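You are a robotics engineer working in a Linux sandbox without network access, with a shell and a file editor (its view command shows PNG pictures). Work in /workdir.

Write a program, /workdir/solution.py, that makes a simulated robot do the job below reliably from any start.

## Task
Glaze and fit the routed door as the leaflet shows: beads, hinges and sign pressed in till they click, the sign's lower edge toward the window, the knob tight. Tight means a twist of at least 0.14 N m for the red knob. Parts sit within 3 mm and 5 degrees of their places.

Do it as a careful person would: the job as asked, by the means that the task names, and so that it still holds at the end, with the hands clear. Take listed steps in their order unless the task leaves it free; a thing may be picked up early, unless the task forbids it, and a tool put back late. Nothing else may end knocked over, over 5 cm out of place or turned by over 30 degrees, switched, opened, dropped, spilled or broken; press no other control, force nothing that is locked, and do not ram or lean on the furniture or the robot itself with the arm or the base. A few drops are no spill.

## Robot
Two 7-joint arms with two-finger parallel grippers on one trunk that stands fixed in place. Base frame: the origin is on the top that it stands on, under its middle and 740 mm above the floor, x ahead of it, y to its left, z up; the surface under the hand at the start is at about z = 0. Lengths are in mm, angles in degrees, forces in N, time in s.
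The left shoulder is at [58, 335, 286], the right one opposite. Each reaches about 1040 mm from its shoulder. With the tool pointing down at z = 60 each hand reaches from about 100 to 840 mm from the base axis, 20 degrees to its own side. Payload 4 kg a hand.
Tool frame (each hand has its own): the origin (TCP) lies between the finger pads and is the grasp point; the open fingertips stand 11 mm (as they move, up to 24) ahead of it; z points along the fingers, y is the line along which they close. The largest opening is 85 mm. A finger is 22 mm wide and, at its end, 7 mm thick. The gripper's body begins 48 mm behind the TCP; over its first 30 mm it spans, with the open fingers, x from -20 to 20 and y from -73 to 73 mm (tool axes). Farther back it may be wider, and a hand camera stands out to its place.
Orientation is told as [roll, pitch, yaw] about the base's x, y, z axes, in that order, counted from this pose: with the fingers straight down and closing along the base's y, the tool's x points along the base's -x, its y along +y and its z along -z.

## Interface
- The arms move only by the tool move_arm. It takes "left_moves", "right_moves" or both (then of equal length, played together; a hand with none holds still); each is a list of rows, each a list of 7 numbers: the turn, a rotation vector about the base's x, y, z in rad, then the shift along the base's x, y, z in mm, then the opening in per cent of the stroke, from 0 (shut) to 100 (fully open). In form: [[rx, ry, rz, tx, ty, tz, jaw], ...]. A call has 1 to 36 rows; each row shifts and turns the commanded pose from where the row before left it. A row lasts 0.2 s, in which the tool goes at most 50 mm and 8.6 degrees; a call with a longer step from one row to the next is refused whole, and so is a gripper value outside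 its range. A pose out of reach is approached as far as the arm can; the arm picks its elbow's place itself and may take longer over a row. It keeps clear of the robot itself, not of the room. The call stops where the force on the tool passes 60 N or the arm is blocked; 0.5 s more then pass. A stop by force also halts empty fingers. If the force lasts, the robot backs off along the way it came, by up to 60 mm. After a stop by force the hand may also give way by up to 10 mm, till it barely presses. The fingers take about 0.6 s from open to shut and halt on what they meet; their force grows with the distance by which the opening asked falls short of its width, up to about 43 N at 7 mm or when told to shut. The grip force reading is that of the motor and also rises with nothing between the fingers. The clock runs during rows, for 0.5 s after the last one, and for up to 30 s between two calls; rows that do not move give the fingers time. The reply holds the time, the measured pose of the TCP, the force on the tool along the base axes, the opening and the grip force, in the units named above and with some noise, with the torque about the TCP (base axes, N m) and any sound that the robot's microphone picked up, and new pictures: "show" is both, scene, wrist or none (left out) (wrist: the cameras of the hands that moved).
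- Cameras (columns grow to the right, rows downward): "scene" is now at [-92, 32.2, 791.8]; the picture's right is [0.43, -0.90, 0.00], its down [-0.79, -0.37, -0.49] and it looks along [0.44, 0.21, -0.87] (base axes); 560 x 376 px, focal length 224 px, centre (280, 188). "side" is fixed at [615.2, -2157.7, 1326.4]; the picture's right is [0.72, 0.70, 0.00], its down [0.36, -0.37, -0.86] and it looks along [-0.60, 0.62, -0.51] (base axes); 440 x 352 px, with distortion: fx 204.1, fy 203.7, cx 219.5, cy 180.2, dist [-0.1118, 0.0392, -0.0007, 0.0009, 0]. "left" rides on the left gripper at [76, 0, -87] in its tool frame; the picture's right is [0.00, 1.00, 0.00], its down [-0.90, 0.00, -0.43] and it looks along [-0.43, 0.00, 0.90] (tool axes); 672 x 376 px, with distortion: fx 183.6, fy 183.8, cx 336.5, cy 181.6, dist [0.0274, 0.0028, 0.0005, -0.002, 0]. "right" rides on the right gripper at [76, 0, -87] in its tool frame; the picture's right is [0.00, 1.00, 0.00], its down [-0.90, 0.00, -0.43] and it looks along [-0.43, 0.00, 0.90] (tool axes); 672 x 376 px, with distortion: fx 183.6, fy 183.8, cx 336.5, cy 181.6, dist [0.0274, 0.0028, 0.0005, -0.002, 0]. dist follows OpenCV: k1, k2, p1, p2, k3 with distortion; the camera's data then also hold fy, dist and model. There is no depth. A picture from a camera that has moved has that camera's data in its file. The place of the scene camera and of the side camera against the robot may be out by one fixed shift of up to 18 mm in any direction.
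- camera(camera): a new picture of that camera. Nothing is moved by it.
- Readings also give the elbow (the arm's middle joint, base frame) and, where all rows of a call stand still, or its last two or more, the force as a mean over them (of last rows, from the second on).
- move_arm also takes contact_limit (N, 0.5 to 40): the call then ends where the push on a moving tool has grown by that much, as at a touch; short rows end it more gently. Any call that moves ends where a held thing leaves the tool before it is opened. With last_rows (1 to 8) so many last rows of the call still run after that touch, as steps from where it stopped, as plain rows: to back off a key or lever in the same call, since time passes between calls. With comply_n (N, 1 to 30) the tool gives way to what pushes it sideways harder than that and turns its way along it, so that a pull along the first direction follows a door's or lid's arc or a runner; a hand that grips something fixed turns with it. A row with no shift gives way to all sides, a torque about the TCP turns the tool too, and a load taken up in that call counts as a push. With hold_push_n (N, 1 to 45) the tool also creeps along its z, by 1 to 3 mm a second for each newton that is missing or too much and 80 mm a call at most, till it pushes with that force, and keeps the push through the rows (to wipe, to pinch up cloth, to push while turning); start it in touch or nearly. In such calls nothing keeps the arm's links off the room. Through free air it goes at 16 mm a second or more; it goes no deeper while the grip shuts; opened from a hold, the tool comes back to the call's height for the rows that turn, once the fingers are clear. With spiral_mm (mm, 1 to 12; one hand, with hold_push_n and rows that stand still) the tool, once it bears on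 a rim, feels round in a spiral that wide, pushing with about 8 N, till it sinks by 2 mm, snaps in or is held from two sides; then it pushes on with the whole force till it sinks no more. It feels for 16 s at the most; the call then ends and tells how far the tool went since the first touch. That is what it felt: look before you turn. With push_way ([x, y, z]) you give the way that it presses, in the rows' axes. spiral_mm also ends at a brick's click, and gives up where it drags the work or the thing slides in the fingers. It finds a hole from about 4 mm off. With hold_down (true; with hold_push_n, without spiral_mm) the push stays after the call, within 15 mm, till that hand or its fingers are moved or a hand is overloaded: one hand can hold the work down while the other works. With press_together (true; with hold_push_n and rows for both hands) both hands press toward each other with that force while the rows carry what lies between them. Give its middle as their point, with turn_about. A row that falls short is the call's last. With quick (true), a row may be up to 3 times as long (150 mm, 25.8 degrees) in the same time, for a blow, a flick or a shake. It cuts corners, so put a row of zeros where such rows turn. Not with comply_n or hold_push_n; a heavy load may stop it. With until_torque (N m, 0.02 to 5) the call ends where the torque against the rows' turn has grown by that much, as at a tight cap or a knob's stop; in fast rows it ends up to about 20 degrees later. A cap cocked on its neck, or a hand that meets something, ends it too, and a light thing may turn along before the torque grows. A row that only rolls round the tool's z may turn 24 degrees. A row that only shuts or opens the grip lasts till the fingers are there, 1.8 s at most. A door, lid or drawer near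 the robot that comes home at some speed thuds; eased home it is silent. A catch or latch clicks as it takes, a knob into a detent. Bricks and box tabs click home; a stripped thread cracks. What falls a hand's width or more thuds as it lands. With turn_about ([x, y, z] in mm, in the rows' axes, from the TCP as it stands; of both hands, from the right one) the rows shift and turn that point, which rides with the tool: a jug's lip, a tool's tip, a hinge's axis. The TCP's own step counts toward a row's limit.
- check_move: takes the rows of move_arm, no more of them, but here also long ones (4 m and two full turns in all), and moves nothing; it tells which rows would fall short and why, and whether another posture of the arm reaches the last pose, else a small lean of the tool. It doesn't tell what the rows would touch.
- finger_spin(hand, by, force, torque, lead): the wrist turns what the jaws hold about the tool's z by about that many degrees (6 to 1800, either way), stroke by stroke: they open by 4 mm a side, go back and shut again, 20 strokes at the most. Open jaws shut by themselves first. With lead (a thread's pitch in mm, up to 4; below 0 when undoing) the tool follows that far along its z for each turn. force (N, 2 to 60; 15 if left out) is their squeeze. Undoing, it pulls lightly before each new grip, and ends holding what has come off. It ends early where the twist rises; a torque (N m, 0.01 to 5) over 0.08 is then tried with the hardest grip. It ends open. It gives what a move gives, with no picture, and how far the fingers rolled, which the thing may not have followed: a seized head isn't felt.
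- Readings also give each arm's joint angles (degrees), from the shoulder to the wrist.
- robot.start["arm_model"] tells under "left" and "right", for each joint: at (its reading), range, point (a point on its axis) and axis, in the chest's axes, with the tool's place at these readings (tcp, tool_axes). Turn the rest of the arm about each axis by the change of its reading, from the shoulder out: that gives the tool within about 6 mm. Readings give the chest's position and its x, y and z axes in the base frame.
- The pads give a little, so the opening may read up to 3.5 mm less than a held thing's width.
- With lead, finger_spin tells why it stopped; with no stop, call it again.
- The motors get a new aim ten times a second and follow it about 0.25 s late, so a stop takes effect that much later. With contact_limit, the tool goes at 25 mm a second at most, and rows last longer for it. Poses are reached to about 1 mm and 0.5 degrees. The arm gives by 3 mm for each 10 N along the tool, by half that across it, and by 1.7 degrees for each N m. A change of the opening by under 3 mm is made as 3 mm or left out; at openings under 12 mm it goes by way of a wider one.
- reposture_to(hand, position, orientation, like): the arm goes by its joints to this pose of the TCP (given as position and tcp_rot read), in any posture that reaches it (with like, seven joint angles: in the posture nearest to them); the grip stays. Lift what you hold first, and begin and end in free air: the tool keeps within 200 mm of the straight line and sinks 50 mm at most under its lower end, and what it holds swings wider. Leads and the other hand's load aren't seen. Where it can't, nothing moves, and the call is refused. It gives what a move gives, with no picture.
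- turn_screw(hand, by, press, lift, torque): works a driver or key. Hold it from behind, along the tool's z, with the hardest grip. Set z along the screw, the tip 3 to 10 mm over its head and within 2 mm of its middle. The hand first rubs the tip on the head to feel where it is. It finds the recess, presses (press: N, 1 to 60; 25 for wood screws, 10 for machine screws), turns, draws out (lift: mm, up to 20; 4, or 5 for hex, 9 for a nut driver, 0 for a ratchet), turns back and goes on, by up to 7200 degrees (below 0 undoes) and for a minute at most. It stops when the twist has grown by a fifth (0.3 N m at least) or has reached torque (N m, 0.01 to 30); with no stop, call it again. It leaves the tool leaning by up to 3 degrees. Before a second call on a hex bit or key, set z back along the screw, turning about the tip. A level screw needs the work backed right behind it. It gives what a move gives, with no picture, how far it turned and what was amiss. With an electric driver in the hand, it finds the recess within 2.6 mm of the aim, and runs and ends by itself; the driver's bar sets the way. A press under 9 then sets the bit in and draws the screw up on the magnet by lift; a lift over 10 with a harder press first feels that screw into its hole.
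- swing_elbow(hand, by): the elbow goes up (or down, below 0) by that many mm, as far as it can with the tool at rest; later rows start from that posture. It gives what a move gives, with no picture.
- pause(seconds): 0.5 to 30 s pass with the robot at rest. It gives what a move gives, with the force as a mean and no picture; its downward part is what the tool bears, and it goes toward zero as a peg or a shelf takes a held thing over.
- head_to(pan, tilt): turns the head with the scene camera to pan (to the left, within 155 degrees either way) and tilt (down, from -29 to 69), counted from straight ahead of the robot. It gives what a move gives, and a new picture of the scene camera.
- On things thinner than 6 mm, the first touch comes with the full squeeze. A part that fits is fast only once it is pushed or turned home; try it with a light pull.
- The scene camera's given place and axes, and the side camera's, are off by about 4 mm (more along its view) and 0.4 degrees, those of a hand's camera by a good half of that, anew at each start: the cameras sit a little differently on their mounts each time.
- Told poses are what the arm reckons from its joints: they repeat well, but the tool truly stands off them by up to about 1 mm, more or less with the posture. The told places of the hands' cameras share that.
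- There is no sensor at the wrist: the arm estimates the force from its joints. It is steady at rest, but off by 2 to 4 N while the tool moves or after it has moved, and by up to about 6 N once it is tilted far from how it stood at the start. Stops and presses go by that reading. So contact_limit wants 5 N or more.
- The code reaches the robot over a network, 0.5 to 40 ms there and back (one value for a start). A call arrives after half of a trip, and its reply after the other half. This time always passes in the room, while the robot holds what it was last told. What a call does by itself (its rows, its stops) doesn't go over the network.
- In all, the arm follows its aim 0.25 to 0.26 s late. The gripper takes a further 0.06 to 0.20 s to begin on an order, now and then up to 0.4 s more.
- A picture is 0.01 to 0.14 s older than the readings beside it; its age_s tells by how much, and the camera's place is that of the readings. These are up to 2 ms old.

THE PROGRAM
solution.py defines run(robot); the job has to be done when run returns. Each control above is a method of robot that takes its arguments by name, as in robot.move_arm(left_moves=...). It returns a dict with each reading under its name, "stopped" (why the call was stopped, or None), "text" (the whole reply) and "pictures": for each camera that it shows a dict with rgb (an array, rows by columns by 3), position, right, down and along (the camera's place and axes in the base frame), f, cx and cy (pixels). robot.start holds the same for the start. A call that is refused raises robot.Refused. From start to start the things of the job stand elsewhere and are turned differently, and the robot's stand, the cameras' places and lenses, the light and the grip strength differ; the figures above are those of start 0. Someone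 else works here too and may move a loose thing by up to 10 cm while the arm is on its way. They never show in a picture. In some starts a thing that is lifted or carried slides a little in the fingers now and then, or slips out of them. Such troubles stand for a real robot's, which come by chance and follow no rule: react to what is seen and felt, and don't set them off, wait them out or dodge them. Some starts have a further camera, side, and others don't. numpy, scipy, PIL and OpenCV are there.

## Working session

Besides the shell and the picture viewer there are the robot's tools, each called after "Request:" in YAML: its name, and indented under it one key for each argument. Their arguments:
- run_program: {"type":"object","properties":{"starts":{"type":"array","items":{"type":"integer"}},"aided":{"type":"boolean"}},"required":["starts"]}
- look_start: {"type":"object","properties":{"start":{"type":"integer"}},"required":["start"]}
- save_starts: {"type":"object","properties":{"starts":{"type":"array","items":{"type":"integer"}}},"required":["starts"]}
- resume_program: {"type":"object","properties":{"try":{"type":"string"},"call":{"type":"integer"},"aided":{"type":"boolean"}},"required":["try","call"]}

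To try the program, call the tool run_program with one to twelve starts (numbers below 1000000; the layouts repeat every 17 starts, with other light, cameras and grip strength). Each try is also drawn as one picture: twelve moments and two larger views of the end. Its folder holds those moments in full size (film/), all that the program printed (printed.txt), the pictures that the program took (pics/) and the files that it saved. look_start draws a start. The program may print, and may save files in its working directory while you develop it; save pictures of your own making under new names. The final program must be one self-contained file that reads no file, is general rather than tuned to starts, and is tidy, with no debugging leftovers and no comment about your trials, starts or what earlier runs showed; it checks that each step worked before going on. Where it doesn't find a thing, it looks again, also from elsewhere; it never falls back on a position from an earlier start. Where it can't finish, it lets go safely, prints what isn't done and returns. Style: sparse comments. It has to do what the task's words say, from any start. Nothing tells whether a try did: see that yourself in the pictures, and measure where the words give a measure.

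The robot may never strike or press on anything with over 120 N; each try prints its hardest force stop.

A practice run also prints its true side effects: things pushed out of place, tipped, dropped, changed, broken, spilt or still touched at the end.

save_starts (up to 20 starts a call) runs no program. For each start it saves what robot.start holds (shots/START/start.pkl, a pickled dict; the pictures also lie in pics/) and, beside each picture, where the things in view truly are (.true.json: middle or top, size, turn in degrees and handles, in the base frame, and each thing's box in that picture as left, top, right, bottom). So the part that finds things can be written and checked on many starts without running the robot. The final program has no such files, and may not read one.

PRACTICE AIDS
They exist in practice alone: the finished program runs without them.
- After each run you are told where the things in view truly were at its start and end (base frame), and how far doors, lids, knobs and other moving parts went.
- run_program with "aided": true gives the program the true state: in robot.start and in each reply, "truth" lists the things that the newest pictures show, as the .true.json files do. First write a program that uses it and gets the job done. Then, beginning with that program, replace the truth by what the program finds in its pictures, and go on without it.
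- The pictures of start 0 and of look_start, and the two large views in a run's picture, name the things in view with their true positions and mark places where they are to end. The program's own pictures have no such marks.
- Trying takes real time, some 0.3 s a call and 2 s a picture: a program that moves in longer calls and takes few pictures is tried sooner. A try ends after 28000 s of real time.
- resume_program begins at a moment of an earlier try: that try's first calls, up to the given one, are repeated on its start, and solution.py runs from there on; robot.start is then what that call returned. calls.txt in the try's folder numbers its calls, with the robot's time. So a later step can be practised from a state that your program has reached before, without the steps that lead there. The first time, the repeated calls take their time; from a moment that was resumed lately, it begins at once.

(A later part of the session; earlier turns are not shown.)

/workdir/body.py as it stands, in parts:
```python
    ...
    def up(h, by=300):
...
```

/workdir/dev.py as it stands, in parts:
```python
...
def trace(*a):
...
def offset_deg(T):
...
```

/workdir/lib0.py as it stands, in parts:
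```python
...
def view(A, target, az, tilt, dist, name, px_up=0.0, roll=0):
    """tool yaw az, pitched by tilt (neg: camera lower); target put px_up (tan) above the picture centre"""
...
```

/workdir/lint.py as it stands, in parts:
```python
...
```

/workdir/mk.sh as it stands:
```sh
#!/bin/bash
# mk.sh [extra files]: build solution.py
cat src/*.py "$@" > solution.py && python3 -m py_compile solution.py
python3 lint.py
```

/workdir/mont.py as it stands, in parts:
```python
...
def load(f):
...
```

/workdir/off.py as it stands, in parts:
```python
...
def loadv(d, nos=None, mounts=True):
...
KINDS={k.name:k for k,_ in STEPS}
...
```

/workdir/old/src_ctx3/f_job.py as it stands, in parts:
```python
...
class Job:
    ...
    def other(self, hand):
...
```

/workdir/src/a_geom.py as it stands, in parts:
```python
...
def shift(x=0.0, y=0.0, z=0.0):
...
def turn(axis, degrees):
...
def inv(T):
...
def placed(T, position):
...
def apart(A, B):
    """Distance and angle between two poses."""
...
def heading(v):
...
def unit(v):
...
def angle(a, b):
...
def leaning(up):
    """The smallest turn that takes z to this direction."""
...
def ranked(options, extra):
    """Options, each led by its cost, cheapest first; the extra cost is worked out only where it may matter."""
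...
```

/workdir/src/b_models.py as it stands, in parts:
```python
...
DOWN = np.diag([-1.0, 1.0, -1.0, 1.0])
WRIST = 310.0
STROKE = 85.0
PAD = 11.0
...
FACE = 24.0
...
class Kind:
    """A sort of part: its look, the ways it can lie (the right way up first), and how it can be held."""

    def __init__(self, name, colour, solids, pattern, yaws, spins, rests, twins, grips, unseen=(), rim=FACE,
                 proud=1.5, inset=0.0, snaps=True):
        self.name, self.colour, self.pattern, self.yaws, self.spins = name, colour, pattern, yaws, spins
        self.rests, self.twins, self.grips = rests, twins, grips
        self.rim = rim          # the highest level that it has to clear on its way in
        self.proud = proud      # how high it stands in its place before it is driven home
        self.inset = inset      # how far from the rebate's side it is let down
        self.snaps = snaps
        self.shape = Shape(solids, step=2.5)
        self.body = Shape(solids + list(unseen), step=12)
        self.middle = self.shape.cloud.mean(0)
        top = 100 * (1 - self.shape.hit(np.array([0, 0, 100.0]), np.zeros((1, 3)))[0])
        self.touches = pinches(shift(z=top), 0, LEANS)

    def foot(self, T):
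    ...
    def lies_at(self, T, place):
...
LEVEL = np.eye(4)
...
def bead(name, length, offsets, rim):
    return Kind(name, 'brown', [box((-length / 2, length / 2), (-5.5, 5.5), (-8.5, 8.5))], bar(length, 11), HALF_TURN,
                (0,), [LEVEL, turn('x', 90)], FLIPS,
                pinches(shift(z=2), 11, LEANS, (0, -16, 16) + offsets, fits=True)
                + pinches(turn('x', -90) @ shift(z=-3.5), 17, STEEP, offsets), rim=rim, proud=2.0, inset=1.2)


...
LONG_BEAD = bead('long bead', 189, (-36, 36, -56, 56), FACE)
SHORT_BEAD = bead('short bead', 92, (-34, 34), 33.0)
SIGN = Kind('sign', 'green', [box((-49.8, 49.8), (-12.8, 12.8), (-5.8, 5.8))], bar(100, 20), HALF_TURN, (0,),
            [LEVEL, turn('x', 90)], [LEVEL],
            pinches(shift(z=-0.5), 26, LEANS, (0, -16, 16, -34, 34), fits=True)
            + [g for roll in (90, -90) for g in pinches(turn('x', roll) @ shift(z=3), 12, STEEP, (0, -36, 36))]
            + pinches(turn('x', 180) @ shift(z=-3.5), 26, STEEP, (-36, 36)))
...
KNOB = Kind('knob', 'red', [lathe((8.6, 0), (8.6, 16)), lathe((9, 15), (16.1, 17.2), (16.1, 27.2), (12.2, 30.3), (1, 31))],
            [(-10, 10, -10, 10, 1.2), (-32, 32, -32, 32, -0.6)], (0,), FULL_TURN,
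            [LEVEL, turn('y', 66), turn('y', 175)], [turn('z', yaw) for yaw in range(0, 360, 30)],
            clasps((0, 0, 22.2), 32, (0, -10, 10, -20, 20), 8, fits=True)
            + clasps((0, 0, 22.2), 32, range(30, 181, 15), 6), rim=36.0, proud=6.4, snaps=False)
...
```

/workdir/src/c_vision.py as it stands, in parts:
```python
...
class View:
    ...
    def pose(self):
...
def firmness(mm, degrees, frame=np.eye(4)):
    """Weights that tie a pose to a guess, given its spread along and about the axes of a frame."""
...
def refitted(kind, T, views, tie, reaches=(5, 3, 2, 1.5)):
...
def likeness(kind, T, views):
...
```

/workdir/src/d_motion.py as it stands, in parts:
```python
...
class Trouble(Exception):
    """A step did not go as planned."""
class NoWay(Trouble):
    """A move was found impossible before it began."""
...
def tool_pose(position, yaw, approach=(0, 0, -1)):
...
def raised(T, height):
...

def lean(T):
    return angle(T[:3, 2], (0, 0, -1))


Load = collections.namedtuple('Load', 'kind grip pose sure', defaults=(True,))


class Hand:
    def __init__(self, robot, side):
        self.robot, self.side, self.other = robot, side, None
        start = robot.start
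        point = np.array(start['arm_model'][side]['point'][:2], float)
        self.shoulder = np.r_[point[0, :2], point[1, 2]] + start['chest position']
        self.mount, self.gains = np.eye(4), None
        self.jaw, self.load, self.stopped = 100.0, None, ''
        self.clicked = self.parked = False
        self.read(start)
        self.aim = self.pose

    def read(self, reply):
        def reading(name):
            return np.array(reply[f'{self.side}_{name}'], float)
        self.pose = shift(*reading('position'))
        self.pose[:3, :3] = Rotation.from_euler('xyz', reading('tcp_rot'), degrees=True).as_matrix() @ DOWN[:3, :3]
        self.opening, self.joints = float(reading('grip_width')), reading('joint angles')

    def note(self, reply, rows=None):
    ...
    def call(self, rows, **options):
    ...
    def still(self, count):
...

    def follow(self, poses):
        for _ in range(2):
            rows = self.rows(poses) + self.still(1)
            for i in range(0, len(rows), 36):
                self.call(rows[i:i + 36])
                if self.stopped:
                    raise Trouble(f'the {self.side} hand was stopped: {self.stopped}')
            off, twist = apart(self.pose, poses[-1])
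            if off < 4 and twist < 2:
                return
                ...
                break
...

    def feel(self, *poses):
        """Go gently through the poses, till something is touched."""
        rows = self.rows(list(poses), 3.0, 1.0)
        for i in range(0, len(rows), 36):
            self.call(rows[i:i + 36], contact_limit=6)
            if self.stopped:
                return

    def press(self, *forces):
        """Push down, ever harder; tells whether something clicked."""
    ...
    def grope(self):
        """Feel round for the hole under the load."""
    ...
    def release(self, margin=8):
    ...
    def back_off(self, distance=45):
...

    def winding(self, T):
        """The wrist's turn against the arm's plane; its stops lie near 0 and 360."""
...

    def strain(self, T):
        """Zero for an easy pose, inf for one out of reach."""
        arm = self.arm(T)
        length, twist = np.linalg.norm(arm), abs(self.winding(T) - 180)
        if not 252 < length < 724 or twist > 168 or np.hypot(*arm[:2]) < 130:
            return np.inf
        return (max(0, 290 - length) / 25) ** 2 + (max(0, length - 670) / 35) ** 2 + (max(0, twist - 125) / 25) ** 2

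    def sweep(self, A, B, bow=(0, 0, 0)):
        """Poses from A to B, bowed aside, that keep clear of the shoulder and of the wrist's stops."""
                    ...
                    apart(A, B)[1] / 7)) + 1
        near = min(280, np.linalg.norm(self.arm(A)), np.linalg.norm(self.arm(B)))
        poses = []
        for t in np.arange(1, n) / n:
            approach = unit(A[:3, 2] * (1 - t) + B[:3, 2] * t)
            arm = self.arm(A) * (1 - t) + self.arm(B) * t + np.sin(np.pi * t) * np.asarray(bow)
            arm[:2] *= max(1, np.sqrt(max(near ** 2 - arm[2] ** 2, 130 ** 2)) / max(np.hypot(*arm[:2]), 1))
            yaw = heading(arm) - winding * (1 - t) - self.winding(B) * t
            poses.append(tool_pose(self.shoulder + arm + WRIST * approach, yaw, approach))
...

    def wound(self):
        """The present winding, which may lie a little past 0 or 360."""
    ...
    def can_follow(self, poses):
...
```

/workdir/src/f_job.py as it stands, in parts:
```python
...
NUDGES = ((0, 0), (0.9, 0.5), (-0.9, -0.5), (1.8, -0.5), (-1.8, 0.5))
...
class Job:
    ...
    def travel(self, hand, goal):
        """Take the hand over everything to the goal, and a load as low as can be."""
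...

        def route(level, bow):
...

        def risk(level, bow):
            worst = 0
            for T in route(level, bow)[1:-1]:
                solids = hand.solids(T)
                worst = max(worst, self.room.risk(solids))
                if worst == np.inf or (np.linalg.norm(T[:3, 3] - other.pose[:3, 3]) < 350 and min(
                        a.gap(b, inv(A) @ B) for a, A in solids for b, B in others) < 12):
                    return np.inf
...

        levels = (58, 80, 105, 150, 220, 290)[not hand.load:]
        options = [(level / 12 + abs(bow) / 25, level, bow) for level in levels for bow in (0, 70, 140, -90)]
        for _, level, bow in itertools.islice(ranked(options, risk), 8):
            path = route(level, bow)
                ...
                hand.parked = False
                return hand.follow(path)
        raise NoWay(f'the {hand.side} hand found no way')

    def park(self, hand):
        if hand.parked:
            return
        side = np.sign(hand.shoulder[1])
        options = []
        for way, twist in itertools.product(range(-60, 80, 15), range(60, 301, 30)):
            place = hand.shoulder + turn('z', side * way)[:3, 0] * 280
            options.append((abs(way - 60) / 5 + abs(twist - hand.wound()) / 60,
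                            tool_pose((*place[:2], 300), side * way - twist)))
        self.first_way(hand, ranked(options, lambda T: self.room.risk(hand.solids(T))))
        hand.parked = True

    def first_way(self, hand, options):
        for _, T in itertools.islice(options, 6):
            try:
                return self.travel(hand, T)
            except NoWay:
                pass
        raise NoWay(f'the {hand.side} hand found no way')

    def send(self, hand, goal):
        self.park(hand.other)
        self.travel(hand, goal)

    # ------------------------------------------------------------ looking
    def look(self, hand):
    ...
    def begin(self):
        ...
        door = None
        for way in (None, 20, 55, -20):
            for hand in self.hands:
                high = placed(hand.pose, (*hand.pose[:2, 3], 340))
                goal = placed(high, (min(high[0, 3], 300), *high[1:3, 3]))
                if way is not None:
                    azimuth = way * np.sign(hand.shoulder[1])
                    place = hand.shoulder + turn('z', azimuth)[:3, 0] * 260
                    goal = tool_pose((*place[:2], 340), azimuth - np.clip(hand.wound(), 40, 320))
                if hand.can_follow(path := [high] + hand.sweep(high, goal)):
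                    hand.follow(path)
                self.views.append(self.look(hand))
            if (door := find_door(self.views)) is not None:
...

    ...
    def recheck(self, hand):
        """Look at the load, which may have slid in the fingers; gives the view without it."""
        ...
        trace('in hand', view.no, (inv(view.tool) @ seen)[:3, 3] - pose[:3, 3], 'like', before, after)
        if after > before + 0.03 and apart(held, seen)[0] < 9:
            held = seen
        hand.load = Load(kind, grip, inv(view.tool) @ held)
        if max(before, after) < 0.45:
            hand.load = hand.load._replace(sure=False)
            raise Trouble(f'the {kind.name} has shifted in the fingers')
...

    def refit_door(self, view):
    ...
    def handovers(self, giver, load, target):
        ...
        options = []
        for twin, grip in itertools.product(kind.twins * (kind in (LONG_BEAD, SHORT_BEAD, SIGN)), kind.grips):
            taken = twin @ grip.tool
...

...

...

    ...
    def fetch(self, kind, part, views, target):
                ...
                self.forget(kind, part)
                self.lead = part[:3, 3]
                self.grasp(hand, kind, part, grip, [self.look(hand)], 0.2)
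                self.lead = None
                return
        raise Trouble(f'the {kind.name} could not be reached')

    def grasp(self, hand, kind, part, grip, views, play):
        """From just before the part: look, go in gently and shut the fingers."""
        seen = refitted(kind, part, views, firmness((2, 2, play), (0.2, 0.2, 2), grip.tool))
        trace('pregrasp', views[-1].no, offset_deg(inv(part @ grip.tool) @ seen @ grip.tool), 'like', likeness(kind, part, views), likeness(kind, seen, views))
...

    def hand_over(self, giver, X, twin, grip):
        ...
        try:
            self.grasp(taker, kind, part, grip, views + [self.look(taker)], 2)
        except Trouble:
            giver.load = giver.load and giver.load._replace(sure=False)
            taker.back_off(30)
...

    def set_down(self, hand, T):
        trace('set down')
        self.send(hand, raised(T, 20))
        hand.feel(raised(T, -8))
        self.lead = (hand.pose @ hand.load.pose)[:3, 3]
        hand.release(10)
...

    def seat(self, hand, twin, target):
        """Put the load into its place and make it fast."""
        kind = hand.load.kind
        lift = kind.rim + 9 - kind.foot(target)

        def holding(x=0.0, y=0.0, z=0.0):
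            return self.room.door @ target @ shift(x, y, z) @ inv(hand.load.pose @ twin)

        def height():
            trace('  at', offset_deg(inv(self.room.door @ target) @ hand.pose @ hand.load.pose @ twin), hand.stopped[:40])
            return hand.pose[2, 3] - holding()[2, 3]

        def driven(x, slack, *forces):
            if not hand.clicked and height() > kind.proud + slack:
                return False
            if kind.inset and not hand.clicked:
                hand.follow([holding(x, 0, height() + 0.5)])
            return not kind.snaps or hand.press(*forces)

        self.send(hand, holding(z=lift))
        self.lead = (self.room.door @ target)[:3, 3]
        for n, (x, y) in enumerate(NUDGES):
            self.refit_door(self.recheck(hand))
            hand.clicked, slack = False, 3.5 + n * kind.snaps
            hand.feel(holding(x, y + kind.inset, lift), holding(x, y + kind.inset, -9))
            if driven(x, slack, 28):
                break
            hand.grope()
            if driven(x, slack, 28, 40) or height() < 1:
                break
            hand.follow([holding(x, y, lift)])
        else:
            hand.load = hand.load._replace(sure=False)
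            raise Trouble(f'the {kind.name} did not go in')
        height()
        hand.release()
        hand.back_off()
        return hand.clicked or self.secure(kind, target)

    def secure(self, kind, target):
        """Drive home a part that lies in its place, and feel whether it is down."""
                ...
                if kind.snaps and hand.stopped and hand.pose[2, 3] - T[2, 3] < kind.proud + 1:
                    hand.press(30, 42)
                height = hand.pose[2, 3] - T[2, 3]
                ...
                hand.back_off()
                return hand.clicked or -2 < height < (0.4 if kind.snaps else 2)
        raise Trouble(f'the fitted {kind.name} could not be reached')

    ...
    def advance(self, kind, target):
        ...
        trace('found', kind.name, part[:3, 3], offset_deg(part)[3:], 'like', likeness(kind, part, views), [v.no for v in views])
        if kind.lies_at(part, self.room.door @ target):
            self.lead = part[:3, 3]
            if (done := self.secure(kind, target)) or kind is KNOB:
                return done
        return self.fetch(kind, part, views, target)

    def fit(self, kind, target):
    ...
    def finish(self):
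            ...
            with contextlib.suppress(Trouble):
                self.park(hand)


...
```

View /workdir/v/a.png

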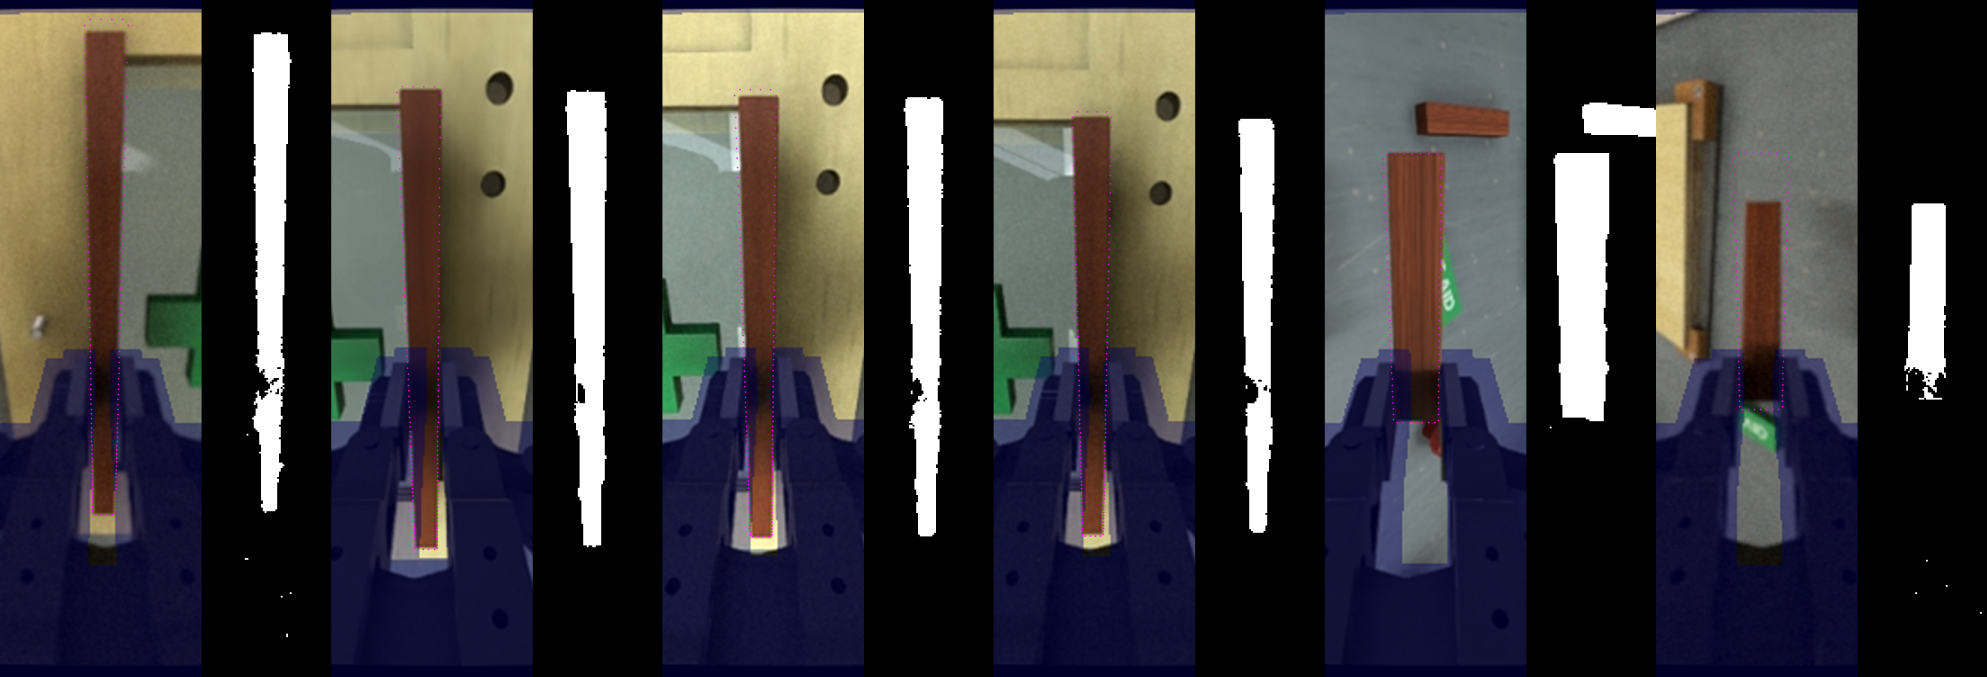

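```bash
cd /workdir; cat > t12.py <<'E'
from off import *
def slid(kind, T, view, way):
    guesses = [shift(*way * s) @ T for s in (0, 6, -6, 14, -14, 26, -26, 42, -42, 64, -64)]
    best = max(guesses, key=lambda G: likeness(kind, G, [view]) - apart(G, T)[0] / 1500)
    tie = firmness((0.3, 0.3, 10), 0.2, inv(T) @ leaning(way))
    return refitted(kind, best, [view], tie, (8, 5, 3, 2))
for s in (0,1,2,3,6,15):
    nos=[int(l.split('in hand')[1].split()[0]) for l in open(f'runs/019_start{s}/trace.txt') if 'in hand ' in l and 'TROUBLE' not in l][:7]
    for no in nos:
        v=loadv(f'runs/019_start{s}',[no])[0]; name,pose=v.rec['load']; kind=KINDS[name]; T=v.tool@pose; way=v.tool[:3,0]; out=[]
        for d in (0,8,-8,20,-20,50,-50):
            G=shift(*way*d)@T; S=slid(kind,G,v,way); out.append(f'{(S-T)[:3,3]@way:6.1f}({likeness(kind,G,[v]):.2f})')
        print(s,no,name[:5],*out)
E
python3 t12.py
```

```text
0 15 pane   -0.6(0.96)   -0.6(0.69)   -0.6(0.76)   -0.6(0.40)   -0.6(0.51)   -0.6(0.09)   -0.6(0.14)
0 24 long    -1.1(0.87)   -1.1(0.76)   -1.1(0.85)   -1.1(0.68)  -14.5(0.84)  -14.5(0.68)  -45.2(0.84)
0 29 long     2.9(0.87)    0.2(0.87)    0.2(0.85)   19.9(0.87)    0.2(0.82)   50.0(0.87)   14.0(0.78)
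0 34 short    0.3(0.89)    0.3(0.76)    0.3(0.83)    0.3(0.63)    0.3(0.77)  -27.5(0.44)  -15.3(0.54)
1 15 pane   -0.5(0.95)   -0.5(0.69)   -0.5(0.75)   -0.5(0.40)   -0.5(0.49)   -0.5(0.09)   -0.5(0.14)
1 20 long    25.1(0.64)   28.9(0.67)   23.3(0.61)   82.2(0.71)   18.1(0.57)   82.2(0.75)    5.5(0.45)
2 15 pane   -0.7(0.95)   -0.7(0.72)   -0.7(0.76)   -0.7(0.45)   -0.7(0.53)   -0.7(0.12)   -0.7(0.21)
2 20 long    -0.3(0.86)   -0.2(0.75)   -0.3(0.83)   -6.1(0.69)   -6.1(0.82)  -14.0(0.67)   -8.1(0.80)
2 32 long    -0.1(0.84)   -5.1(0.74)   -0.1(0.83)   -5.1(0.61)  -18.0(0.82)  -11.0(0.50)  -41.7(0.82)
2 37 short    0.1(0.91)    0.1(0.78)    0.1(0.85)    0.1(0.63)    0.1(0.77)  -16.7(0.40)   -0.2(0.51)
2 40 short   -0.9(0.83)   -0.9(0.71)   -0.8(0.78)   -0.9(0.65)   -0.9(0.68)   12.8(0.34)   -0.8(0.42)
3 15 pane   -0.5(0.95)   -0.5(0.72)   -0.5(0.75)   -0.5(0.44)   -0.5(0.51)   -0.5(0.11)   -0.5(0.18)
3 20 long    -1.1(0.85)   -1.1(0.75)   -1.1(0.84)   -1.1(0.63)   -1.1(0.81)  -14.2(0.61)   -8.2(0.78)
3 32 long    -2.6(0.77)   -2.6(0.76)    2.4(0.78)   -2.6(0.76)   -2.6(0.75)   49.2(0.75)    2.4(0.67)
3 37 short  -14.2(0.50)  -14.2(0.44)  -14.2(0.56)  -35.5(0.36)  -14.2(0.57)  -14.2(0.18)  -41.9(0.38)
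3 47 short   -0.0(0.89)   -0.0(0.76)   -0.0(0.84)   -0.0(0.61)   -0.0(0.76)  -25.4(0.39)  -25.6(0.50)
3 50 short   -0.2(0.80)   -0.2(0.68)   -0.2(0.75)   -0.2(0.65)   -0.2(0.65)   -0.2(0.36)   -0.2(0.39)
3 55 short   -0.2(0.93)   -0.2(0.80)   -0.3(0.85)   -0.3(0.63)   -0.3(0.77)   -0.2(0.30)   -0.3(0.64)
6 34 pane   -0.3(0.89)   -0.3(0.64)   -0.3(0.67)   -0.3(0.33)   -0.3(0.38)   -0.3(0.04)   -0.3(0.00)
6 39 long    -1.5(0.85)   -1.4(0.75)   -1.5(0.84)   -1.4(0.66)   -1.4(0.83)  -14.0(0.65)  -37.6(0.81)
6 44 long    -1.4(0.85)   -1.3(0.85)   -1.4(0.84)   20.0(0.85)   -1.4(0.82)   50.0(0.84)   -1.4(0.77)
6 49 short    0.1(0.91)    0.1(0.77)    0.1(0.85)    0.1(0.62)    0.1(0.77)   -7.1(0.43)   -5.8(0.51)
6 52 short   -0.5(0.83)   -0.5(0.72)   -0.5(0.78)   -0.5(0.67)   -0.5(0.70)   -8.6(0.36)   -0.5(0.44)
15 15 pane    0.3(0.93)    0.3(0.75)    0.3(0.73)    0.3(0.48)    0.3(0.51)    0.3(0.14)    0.4(0.22)
15 20 long    -1.7(0.86)   -1.7(0.77)   -1.6(0.86)   -1.7(0.66)   -1.7(0.85)   -4.4(0.45)  -51.6(0.83)
15 23 long     0.1(0.88)    0.1(0.77)    0.1(0.84)   -6.0(0.68)   -6.0(0.83)  -14.0(0.67)   -8.0(0.81)
15 32 long    -1.2(0.91)  -33.0(0.82)  -53.0(0.90)  -21.4(0.70)  -33.0(0.92)   -6.2(0.47)  -53.0(0.95)
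15 33 long    -1.2(0.89)  -52.0(0.80)  -52.0(0.88)   -1.2(0.69)  -20.4(0.89)   -6.5(0.46)  -52.0(0.93)
15 34 long    -1.2(0.91)  -19.8(0.82)   -1.2(0.90)  -21.1(0.70)  -21.1(0.91)   -7.7(0.47)  -52.4(0.93)
15 35 long    -1.2(0.91)   -8.8(0.82)   -1.2(0.90)  -21.1(0.70)  -21.1(0.91)   -8.2(0.47)  -53.1(0.92)
```

```bash
cd /workdir; cp -r src old/src_ctx4; python3 - <<'E'
import re
def sub(f, a, b, n=1):
    s=open(f).read(); assert s.count(a)>=1, (f,a); assert n!=1 or s.count(a)==1, (f,a,s.count(a)); open(f,'w').write(s.replace(a,b))
A,B,C,D,E,F=[f'src/{n}.py' for n in 'a_geom b_models c_vision d_motion e_room f_job'.split()]
sub(B,"WRIST = 310.0\n","UPPER_ARM, FOREARM, WRIST = 421.0, 314.0, 310.0\n")
sub(B,'''rim=FACE,
                 proud=1.5, inset=0.0, snaps=True):''','''rim=FACE,
                 proud=1.5, snaps=True):''')
sub(B,"        self.inset = inset      # how far from the rebate's side it is let down\n","")
sub(B,"rim=rim, proud=2.0, inset=1.2)","rim=rim, proud=2.0)")
sub(B,"SIGN = Kind(","BEADS = (LONG_BEAD, SHORT_BEAD)\nSIGN = Kind(")

sub(D,'''def lean(T):
    return angle(T[:3, 2], (0, 0, -1))
''','''def lean(T):
    return angle(T[:3, 2], (0, 0, -1))


def spread(arm, slack=60.0, length=280.0):
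    """The way from shoulder to wrist, lengthened level till the arm isn't cramped."""
    radius = np.sqrt(max(length ** 2 - arm[2] ** 2, (FOREARM + slack) ** 2 - (UPPER_ARM - arm[2]) ** 2, 130 ** 2))
    return np.r_[arm[:2] * max(1, radius / max(np.hypot(*arm[:2]), 1)), arm[2]]
''')
sub(D,"        self.clicked = self.parked = False\n","        self.clicked = self.parked = False\n        self.snags = []\n")
sub(D,"self.opening, self.joints = float(reading('grip_width')), reading('joint angles')",
      "self.opening, self.joints, self.elbow = float(reading('grip_width')), reading('joint angles'), reading('elbow')")
sub(D,'''    def follow(self, poses):
        for _ in range(2):
            rows = self.rows(poses) + self.still(1)
            for i in range(0, len(rows), 36):
                self.call(rows[i:i + 36])
                if self.stopped:
                    raise Trouble(f'the {self.side} hand was stopped: {self.stopped}')
''','''    def swivel(self):
        """How far the elbow has swung aside from its highest place."""
        along, out = unit(self.arm(self.pose)), self.elbow - self.shoulder
        aside = unit(np.cross(along, (0, 0, 1)))
        return abs(heading((out @ np.cross(aside, along), out @ aside)))

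    def follow(self, poses, far=False):
        """Go through the poses; on a far way in short stretches, keeping the elbow up."""
        stretch = 36 if not far else 8 if max(map(lean, poses)) < 20 else 4
        for _ in range(2):
            rows = self.rows(poses) + self.still(1)
            for part in np.array_split(rows, -(-len(rows) // stretch)):
                self.call(part.tolist())
                if far and not self.stopped and self.swivel() > 15:
                    trace('   swivel', self.side, self.swivel(), self.joints.round())
                    self.note(self.robot.swing_elbow(hand=self.side, by=300), self.still(1))
                if self.stopped:
                    self.snags.append(poses[-1])
                    raise Trouble(f'the {self.side} hand was stopped: {self.stopped}')
''')
sub(D,'''    def feel(self, *poses):
        """Go gently through the poses, till something is touched."""
        rows = self.rows(list(poses), 3.0, 1.0)
        for i in range(0, len(rows), 36):
            self.call(rows[i:i + 36], contact_limit=6)
            if self.stopped:
                return
''','''    def feel(self, *poses, step=3.0):
        """Go gently through the poses; tells whether something was touched."""
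        rows = self.rows(list(poses), step, 1.0)
        for i in range(0, len(rows), 36):
            self.call(rows[i:i + 36], contact_limit=6)
            if self.stopped:
                return True
        return False
''')
sub(D,'''    def winding(self, T):''','''    def slack(self, T):
        """How far the wrist is from where the upper arm would have to lean backward."""
        return np.linalg.norm(self.arm(T) - (0, 0, UPPER_ARM)) - FOREARM

    def winding(self, T):''')
sub(D,'''        length, twist = np.linalg.norm(arm), abs(self.winding(T) - 180)
        if not 252 < length < 724 or twist > 168 or np.hypot(*arm[:2]) < 130:
            return np.inf
        return (max(0, 290 - length) / 25) ** 2 + (max(0, length - 670) / 35) ** 2 + (max(0, twist - 125) / 25) ** 2
''','''        length, twist, slack = np.linalg.norm(arm), abs(self.winding(T) - 180), self.slack(T)
        if not 252 < length < 724 or twist > 168 or slack < 15 or np.hypot(*arm[:2]) < 130:
            return np.inf
        excess = np.array([(290 - length) / 25, (length - 670) / 35, (twist - 125) / 25, (60 - slack) / 20])
        return (excess.clip(0) ** 2).sum() + sum(15 for snag in self.snags if np.linalg.norm((snag - T)[:3, 3]) < 70)
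''')
sub(D,'''        near = min(280, np.linalg.norm(self.arm(A)), np.linalg.norm(self.arm(B)))
''','''        slack = min(60, self.slack(A), self.slack(B))
        length = min(280, np.linalg.norm(self.arm(A)), np.linalg.norm(self.arm(B)))
''')
sub(D,'''            arm = self.arm(A) * (1 - t) + self.arm(B) * t + np.sin(np.pi * t) * np.asarray(bow)
            arm[:2] *= max(1, np.sqrt(max(near ** 2 - arm[2] ** 2, 130 ** 2)) / max(np.hypot(*arm[:2]), 1))
''','''            arm = spread(self.arm(A) * (1 - t) + self.arm(B) * t + np.sin(np.pi * t) * np.asarray(bow), slack, length)
''')

sub(F,'''        def risk(level, bow):
            worst = 0
            for T in route(level, bow)[1:-1]:
                solids = hand.solids(T)
                worst = max(worst, self.room.risk(solids))
''','''        def risk(level, bow):
            path = route(level, bow)
            worst = max(0, 45 - min(map(hand.slack, path))) / 3
            for T in path[1:-1]:
                solids = hand.solids(T)
                worst = max(worst, self.room.risk(solids))
''')
sub(F,'''        levels = (58, 80, 105, 150, 220, 290)[not hand.load:]
''','''        levels = (58, 80, 105, 150, 220, 290)[1 if not hand.load else 0 if hand.load.sure else 3:]
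''')
sub(F,"itertools.islice(ranked(options, risk), 8)","itertools.islice(ranked(options, risk), 4)")
sub(F,"return hand.follow(path)","return hand.follow(path, far=True)")
sub(F,'''    def park(self, hand):
        if hand.parked:
            return
        side = np.sign(hand.shoulder[1])
        options = []
        for way, twist in itertools.product(range(-60, 80, 15), range(60, 301, 30)):
            place = hand.shoulder + turn('z', side * way)[:3, 0] * 280
            options.append((abs(way - 60) / 5 + abs(twist - hand.wound()) / 60,
                            tool_pose((*place[:2], 300), side * way - twist)))
        self.first_way(hand, ranked(options, lambda T: self.room.risk(hand.solids(T))))
        hand.parked = True

    def first_way(self, hand, options):
        for _, T in itertools.islice(options, 6):
            try:
                return self.travel(hand, T)
            except NoWay:
                pass
        raise NoWay(f'the {hand.side} hand found no way')

    def send(self, hand, goal):
        self.park(hand.other)
        self.travel(hand, goal)
''','''    def park(self, hand, busy):
        """Take the hand aside, away from a point where the other is to work."""
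        def crowding(T):
            return max(0, 330 - np.linalg.norm((T[:3, 3] - busy)[:2])) / 6

        side, options = np.sign(hand.shoulder[1]), []
        for way, twist, z in itertools.product(range(-75, 80, 15), range(60, 301, 30), (190, 300)):
            place = hand.shoulder + spread(turn('z', side * way)[:3, 0] + (0, 0, z + WRIST - hand.shoulder[2]))
            T = tool_pose((*place[:2], z), side * way - twist)
            options.append((abs(way - 60) / 8 + abs(twist - hand.wound()) / 60 - z / 100 + crowding(T), T))
        for _, T in itertools.islice(ranked(options, lambda T: self.room.risk(hand.solids(T))), 6):
            if hand.parked and crowding(T) > crowding(hand.pose) - 5:
                return
            with contextlib.suppress(NoWay):
                self.travel(hand, T)
                hand.parked = True
                return
        raise NoWay(f'the {hand.side} hand found no place to wait')

    def send(self, hand, goal):
        if not hand.other.parked or np.linalg.norm((hand.other.pose - goal)[:2, 3]) < 260:
            self.park(hand.other, goal[:3, 3])
        self.travel(hand, goal)
''')
sub(F,'''        for way in (None, 20, 55, -20):
            for hand in self.hands:
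                high = placed(hand.pose, (*hand.pose[:2, 3], 340))
                goal = placed(high, (min(high[0, 3], 300), *high[1:3, 3]))
                if way is not None:
                    azimuth = way * np.sign(hand.shoulder[1])
                    place = hand.shoulder + turn('z', azimuth)[:3, 0] * 260
                    goal = tool_pose((*place[:2], 340), azimuth - np.clip(hand.wound(), 40, 320))
                if hand.can_follow(path := [high] + hand.sweep(high, goal)):
                    hand.follow(path)
''','''        for yaw in (0, 70, -70, 180):
            for hand in self.hands:
                high = placed(hand.pose, (*hand.pose[:2, 3], 340))
                arm = spread(hand.arm(tool_pose((min(high[0, 3], 300), *high[1:3, 3]), yaw)))
                goal = tool_pose(hand.shoulder + arm - (0, 0, WRIST), yaw)
                if hand.can_follow(path := [high] + hand.sweep(high, goal)):
                    hand.follow(path, far=True)
''')
sub(F,'''        if after > before + 0.03 and apart(held, seen)[0] < 9:
            held = seen
        hand.load = Load(kind, grip, inv(view.tool) @ held)
        if max(before, after) < 0.45:
''','''        if kind not in BEADS and after > before + 0.03 and apart(held, seen)[0] < 9:
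            held = seen
        hand.load = Load(kind, grip, inv(view.tool) @ held)
        if likeness(kind, held, [view]) < (0.66 if kind in BEADS else 0.5):
''')
sub(F,"(kind in (LONG_BEAD, SHORT_BEAD, SIGN))","(kind in (*BEADS, SIGN))")
sub(F,'''                self.grasp(hand, kind, part, grip, [self.look(hand)], 0.2)
                self.lead = None
                return
''','''                self.grasp(hand, kind, part, grip, [self.look(hand)], firmness((2, 2, 0.2), (0.2, 0.2, 2), part_axes))
                return hand
''')
sub(F,'''                self.lead = part[:3, 3]
                self.grasp(''','''                self.lead = part[:3, 3]
                self.grasp(''')
sub(F,"firmness((2, 2, 0.2), (0.2, 0.2, 2), part_axes)","firmness((2, 2, 0.2), (0.2, 0.2, 2), inv(part))")
sub(F,"def grasp(self, hand, kind, part, grip, views, play):","def grasp(self, hand, kind, part, grip, views, tie):")
sub(F,"seen = refitted(kind, part, views, firmness((2, 2, play), (0.2, 0.2, 2), grip.tool))","seen = refitted(kind, part, views, tie)")
sub(F,'''            self.grasp(taker, kind, part, grip, views + [self.look(taker)], 2)
''','''            self.grasp(taker, kind, part, grip, views + [self.look(taker)],
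                       firmness((2, 0.5, 4), (0.2, 4, 0.3), inv(part) @ giver.pose))
''')
sub(F,'''        self.send(hand, raised(T, 20))
        hand.feel(raised(T, -8))
''','''        self.send(hand, raised(T, 20 if hand.load.sure else 90))
        hand.feel(raised(T, -8))
''')
s=open(F).read()
a=s.index('    def seat(self'); b=s.index('    def secure(self')
s=s[:a]+'''    def seat(self, hand, twin, target):
        """Put the load into its place and make it fast."""
        kind = hand.load.kind
        lift = kind.rim + 9 - kind.foot(target)

        def holding(offset):
            return self.room.door @ target @ offset @ inv(hand.load.pose @ twin)

        self.send(hand, holding(shift(z=lift)))
        self.lead, hand.clicked = (self.room.door @ target)[:3, 3], False
        if not (self.lead_in if kind in BEADS else self.drop_in)(hand, holding, lift):
            hand.load = hand.load._replace(sure=False)
            raise Trouble(f'the {kind.name} did not go in')
        trace('  end', offset_deg(inv(self.room.door @ target) @ hand.pose @ hand.load.pose @ twin))
        hand.release()
        hand.back_off()
        return hand.clicked or self.secure(kind, target)

    def drop_in(self, hand, holding, lift):
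        """Let the load straight down, and feel round for its place where it catches on the rim."""
        kind = hand.load.kind

        def height():
            trace('  at', offset_deg(inv(holding(LEVEL)) @ hand.pose), hand.stopped[:40])
            return (hand.pose - holding(LEVEL))[2, 3]

        def driven(slack, *forces):
            return hand.clicked or height() < kind.proud + slack and (not kind.snaps or hand.press(*forces))

        for n, (x, y) in enumerate(NUDGES):
            self.refit_door(self.recheck(hand))
            slack = 3.5 + n * kind.snaps
            hand.feel(holding(shift(x, y, lift)), holding(shift(x, y, -9)))
            if driven(slack, 28):
                return True
            hand.grope()
            if driven(slack, 28, 40) or height() < 1:
                return True
            hand.follow([holding(shift(x, y, lift))])
        return False

    def lead_in(self, hand, holding, lift):
        """Set one end of a bead in and against its wall, lay it level, slide it to the side and press."""
        self.refit_door(self.recheck(hand))
        half, home = hand.load.kind.shape.corners[:, 0].max(), holding(LEVEL)
        along, inward = ((holding(shift(*way)) - home)[:3, 3] for way in np.eye(3)[:2])

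        def slanted(end, z):
            heel = shift(end * half, 0, -3)
            return holding(shift(-5 * end, 2.5, z) @ heel @ turn('y', end * np.degrees(8 / half)) @ inv(heel))

        end = min((1, -1), key=lambda end: 3 * slanted(end, 0)[2, 3] + min(hand.strain(slanted(end, lift)), 99))
        hand.follow([slanted(end, lift)])
        hand.feel(slanted(end, lift - 14.5))
        trace('  in', end, offset_deg(inv(slanted(end, lift - 14.5)) @ hand.pose), hand.stopped[:40])
        if not hand.feel(shift(*13 * end * along) @ hand.aim, step=1.5):
            return False
        x = (hand.pose - slanted(end, 0))[:3, 3] @ along - 5 * end
        trace('  wall', x, hand.stopped[:40])
        hand.follow([holding(shift(x + 0.4 * end, 2.5, lift - 14.5))])
        hand.feel(raised(hand.aim, -lift), step=1.5)
        trace('  down', (hand.pose - home)[:3, 3] @ np.c_[along, inward, (0, 0, 1)], hand.stopped[:40])
        if not hand.clicked:
            hand.follow([raised(hand.aim, 0.7)])
            hand.feel(shift(*-6 * inward) @ hand.aim, step=1.0)
            trace('  side', (hand.pose - home)[:3, 3] @ np.c_[along, inward, (0, 0, 1)], hand.stopped[:40])
        hand.press(28)
        return True

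'''+s[b:]
open(F,'w').write(s)
sub(F,"hand.press(30, 42)","hand.press(30, 40)")
sub(F,"return hand.clicked or -2 < height < (0.4 if kind.snaps else 2)","return hand.clicked if kind.snaps else abs(height) < 2")
sub(F,'''        if kind.lies_at(part, self.room.door @ target):
            self.lead = part[:3, 3]
            if (done := self.secure(kind, target)) or kind is KNOB:
                return done
        return self.fetch(kind, part, views, target)
''','''        if in_place := kind.lies_at(part, self.room.door @ target):
            self.lead = part[:3, 3]
            if (done := self.secure(kind, target)) or kind is KNOB:
                return done
        hand = self.fetch(kind, part, views, target)
        if in_place and kind.snaps and hand.feel(raised(hand.aim, 8), step=1.0):
            hand.release()
            hand.back_off()
            return True
        self.lead = None
        return False
''')
sub(F,"                self.park(hand)\n","                self.park(hand, self.room.door[:3, 3])\n")
E
grep -n "inset\|first_way" src/*.py; ./mk.sh dev.py
```

```text
(no output)
```

Request:
run_program:
  starts: [0,3,15,1]

```text
start 0: the program ran to its end; ended at 375 s after 305 calls; force stops 0; side effects: none; picture: runs/021_start0/film.png
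truly, at the start (base frame, mm): window pane middle [211.0, 521.0, 16.0], turned -84.0 degrees; long glazing bead middle [381.0, -11.0, 9.0], turned -2.0 degrees; long glazing bead middle [380.0, -44.0, 9.0], turned -2.0 degrees; short glazing bead middle [439.0, -146.0, 6.0], turned -2.0 degrees; short glazing bead middle [146.0, 16.0, 6.0], turned -74.0 degrees; first aid sign middle [349.0, -98.0, 6.0], turned 102.0 degrees; knock-in hinge middle [170.0, 688.0, 13.0], turned 86.0 degrees; knock-in hinge middle [548.0, 580.0, 13.0], turned 109.0 degrees; red knob middle [201.0, -79.0, 16.0], turned -100.0 degrees; hinge block middle [390.0, 600.0, 8.0], turned -90.0 degrees; routed door frame middle [350.0, 210.0, 21.0], turned -90.0 degrees; pane rest middle [315.0, 509.0, 7.0], turned 11.0 degrees; leaflet middle [615.0, 177.0, 133.0], turned -87.0 degrees; end board middle [360.0, -266.0, 46.0], turned -90.0 degrees; end board middle [360.0, -310.0, 46.0], turned -90.0 degrees
truly, at the end (base frame, mm): window pane middle [350.0, 209.0, 21.0], turned 90.0 degrees; long glazing bead middle [402.0, 209.0, 25.0], turned 90.0 degrees; long glazing bead middle [298.0, 209.0, 25.0], turned 90.0 degrees; short glazing bead middle [439.0, -146.0, 6.0], turned -2.0 degrees; short glazing bead middle [353.0, 93.0, 30.0], turned -91.0 degrees; first aid sign middle [349.0, -98.0, 6.0], turned 102.0 degrees; knock-in hinge middle [170.0, 688.0, 13.0], turned 86.0 degrees; knock-in hinge middle [548.0, 580.0, 13.0], turned 109.0 degrees; red knob middle [201.0, -79.0, 16.0], turned -100.0 degrees; guard rail middle [245.0, -680.0, 6.0], turned 0.0 degrees; guard rail middle [200.0, -585.0, 6.0], turned 0.0 degrees; plain side middle [360.0, -486.0, 41.0], turned 180.0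 degrees; guard rail middle [200.0, -775.0, 6.0], turned 0.0 degrees; hinge block middle [390.0, 600.0, 8.0], turned -90.0 degrees; pane rest middle [315.0, 509.0, 7.0], turned 10.0 degrees; hinge side middle [360.0, -435.0, 47.0], turned 180.0 degrees
Stopped: the short bead has moved. Not done: short bead, short bead, sign, hinge, hinge, knob.

start 3: the program ran to its end; ended at 1273 s after 947 calls; force stops 0; side effects: none; picture: runs/021_start3/film.png
truly, at the start (base frame, mm): window pane middle [173.0, 585.0, 16.0], turned -66.0 degrees; long glazing bead middle [364.0, 99.0, 9.0], turned -6.0 degrees; long glazing bead middle [356.0, 1.0, 9.0], turned 10.0 degrees; short glazing bead middle [279.0, -77.0, 6.0], turned 121.0 degrees; short glazing bead middle [488.0, 8.0, 6.0], turned -2.0 degrees; first aid sign middle [208.0, 92.0, 6.0], turned -172.0 degrees; knock-in hinge middle [280.0, 751.0, 13.0], turned -143.0 degrees; knock-in hinge middle [565.0, 658.0, 13.0], turned 20.0 degrees; red knob middle [193.0, -42.0, 16.0], turned 118.0 degrees; end board middle [360.0, -166.0, 46.0], turned -90.0 degrees; end board middle [360.0, -210.0, 46.0], turned -90.0 degrees; leaflet middle [604.0, 321.0, 133.0], turned -90.0 degrees; grooved shelf middle [360.0, -254.0, 42.0], turned -90.0 degrees; routed door frame middle [350.0, 310.0, 21.0], turned -90.0 degrees; pane rest middle [294.0, 575.0, 7.0], turned 22.0 degrees; hinge block middle [390.0, 700.0, 8.0], turned -90.0 degrees
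truly, at the end (base frame, mm): window pane middle [350.0, 309.0, 21.0], turned -90.0 degrees; long glazing bead middle [401.0, 309.0, 25.0], turned -90.0 degrees; long glazing bead middle [297.0, 309.0, 25.0], turned 90.0 degrees; short glazing bead middle [354.0, 186.0, 33.0], turned -90.0 degrees; short glazing bead middle [349.0, 398.0, 25.0], turned -90.0 degrees; first aid sign middle [208.0, 92.0, 6.0], turned -172.0 degrees; knock-in hinge middle [280.0, 751.0, 13.0], turned -143.0 degrees; knock-in hinge middle [565.0, 658.0, 13.0], turned 20.0 degrees; red knob middle [193.0, -42.0, 16.0], turned 118.0 degrees; guard rail middle [200.0, -675.0, 6.0], turned 0.0 degrees; guard rail middle [245.0, -580.0, 6.0], turned 0.0 degrees; pane rest middle [295.0, 575.0, 7.0], turned 22.0 degrees; hinge block middle [390.0, 700.0, 8.0], turned -90.0 degrees; guard rail middle [200.0, -485.0, 6.0], turned 0.0 degrees; door rest middle [360.0, -845.0, 9.0], turned 0.0 degrees; plain side middle [360.0, -386.0, 41.0], turned 180.0 degrees
Stopped: no short bead was found. Not done: short bead, sign, hinge, hinge, knob.

start 15: the program crashed; ended at 747 s after 725 calls; force stops 0; side effects: glaze short1 is still touched; picture: runs/021_start15/film.png
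truly, at the start (base frame, mm): window pane middle [712.0, 298.0, 16.0], turned 33.0 degrees; long glazing bead middle [146.0, 14.0, 9.0], turned -34.0 degrees; long glazing bead middle [165.0, 318.0, 6.0], turned 51.0 degrees; short glazing bead middle [306.0, -206.0, 6.0], turned 68.0 degrees; knock-in hinge middle [482.0, 585.0, 13.0], turned -15.0 degrees; knock-in hinge middle [671.0, 539.0, 13.0], turned 42.0 degrees; red knob middle [243.0, -151.0, 16.0], turned -19.0 degrees; leaflet middle [492.0, 9.0, 133.0], turned -135.0 degrees; routed door frame middle [325.0, 184.0, 21.0], turned -135.0 degrees; pane rest middle [516.0, 368.0, 7.0], turned -45.0 degrees; hinge block middle [643.0, 405.0, 8.0], turned -129.0 degrees
truly, at the end (base frame, mm): window pane middle [326.0, 183.0, 21.0], turned 45.0 degrees; long glazing bead middle [289.0, 220.0, 25.0], turned 45.0 degrees; long glazing bead middle [363.0, 147.0, 25.0], turned 45.0 degrees; short glazing bead middle [306.0, -206.0, 6.0], turned -39.0 degrees; first aid sign middle [-20.0, 152.0, 6.0], turned -15.0 degrees; red knob middle [243.0, -151.0, 16.0], turned -19.0 degrees; end board middle [-4.0, -160.0, 46.0], turned -135.0 degrees; leaflet middle [492.0, 9.0, 133.0], turned -135.0 degrees; end board middle [-35.0, -191.0, 46.0], turned -135.0 degrees; grooved shelf middle [-66.0, -222.0, 42.0], turned -135.0 degrees; board stand middle [-82.0, -238.0, 15.0], turned -135.0 degrees; routed door frame middle [326.0, 183.0, 21.0], turned -135.0 degrees; grooved shelf middle [-98.0, -253.0, 42.0], turned -135.0 degrees; hinge side middle [-124.0, -279.0, 47.0], turned 135.0 degrees; plain side middle [-160.0, -315.0, 41.0], turned 135.0 degrees
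dev guard

start 1: the program ran to its end; ended at 1150 s after 877 calls; force stops 0; side effects: none; picture: runs/021_start1/film.png
truly, at the start (base frame, mm): window pane middle [115.0, 583.0, 22.0], turned 6.0 degrees; long glazing bead middle [246.0, 120.0, 9.0], turned 2.0 degrees; long glazing bead middle [289.0, 61.0, 9.0], turned -2.0 degrees; short glazing bead middle [470.0, 0.0, 6.0], turned -171.0 degrees; short glazing bead middle [245.0, -38.0, 6.0], turned -59.0 degrees; knock-in hinge middle [298.0, 547.0, 13.0], turned -106.0 degrees; knock-in hinge middle [376.0, 580.0, 13.0], turned 125.0 degrees; red knob middle [375.0, -137.0, 16.0], turned 95.0 degrees; leaflet middle [529.0, -580.0, 133.0], turned -90.0 degrees; hinge side middle [260.0, -335.0, 47.0], turned 180.0 degrees; grooved shelf middle [260.0, -298.0, 42.0], turned -90.0 degrees; plain side middle [260.0, -386.0, 41.0], turned 180.0 degrees; grooved shelf middle [260.0, -254.0, 42.0], turned -90.0 degrees; end board middle [260.0, -210.0, 46.0], turned -90.0 degrees; board stand middle [260.0, -276.0, 15.0], turned -90.0 degrees; hinge block middle [290.0, 700.0, 8.0], turned -90.0 degrees
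truly, at the end (base frame, mm): window pane middle [250.0, 309.0, 21.0], turned -90.0 degrees; long glazing bead middle [303.0, 310.0, 25.0], turned -90.0 degrees; long glazing bead middle [199.0, 310.0, 25.0], turned -90.0 degrees; short glazing bead middle [251.0, 399.0, 25.0], turned -90.0 degrees; short glazing bead middle [251.0, 187.0, 33.0], turned -120.0 degrees; first aid sign middle [112.0, 52.0, 6.0], turned -109.0 degrees; knock-in hinge middle [298.0, 547.0, 13.0], turned -106.0 degrees; knock-in hinge middle [376.0, 580.0, 13.0], turned 125.0 degrees; red knob middle [375.0, -137.0, 16.0], turned 95.0 degrees; hinge block middle [290.0, 700.0, 8.0], turned -90.0 degrees; guard rail middle [145.0, -580.0, 6.0], turned 0.0 degrees; pane rest middle [138.0, 574.0, 7.0], turned 0.0 degrees; guard rail middle [100.0, -675.0, 6.0], turned 0.0 degrees; door rest middle [260.0, -845.0, 9.0], turned 0.0 degrees; leaflet middle [529.0, -580.0, 133.0], turned -90.0 degrees; guard rail middle [100.0, -485.0, 6.0], turned 0.0 degrees
Stopped: the short bead could not be reached. Not done: short bead, short bead, sign, hinge, hinge, knob.
```

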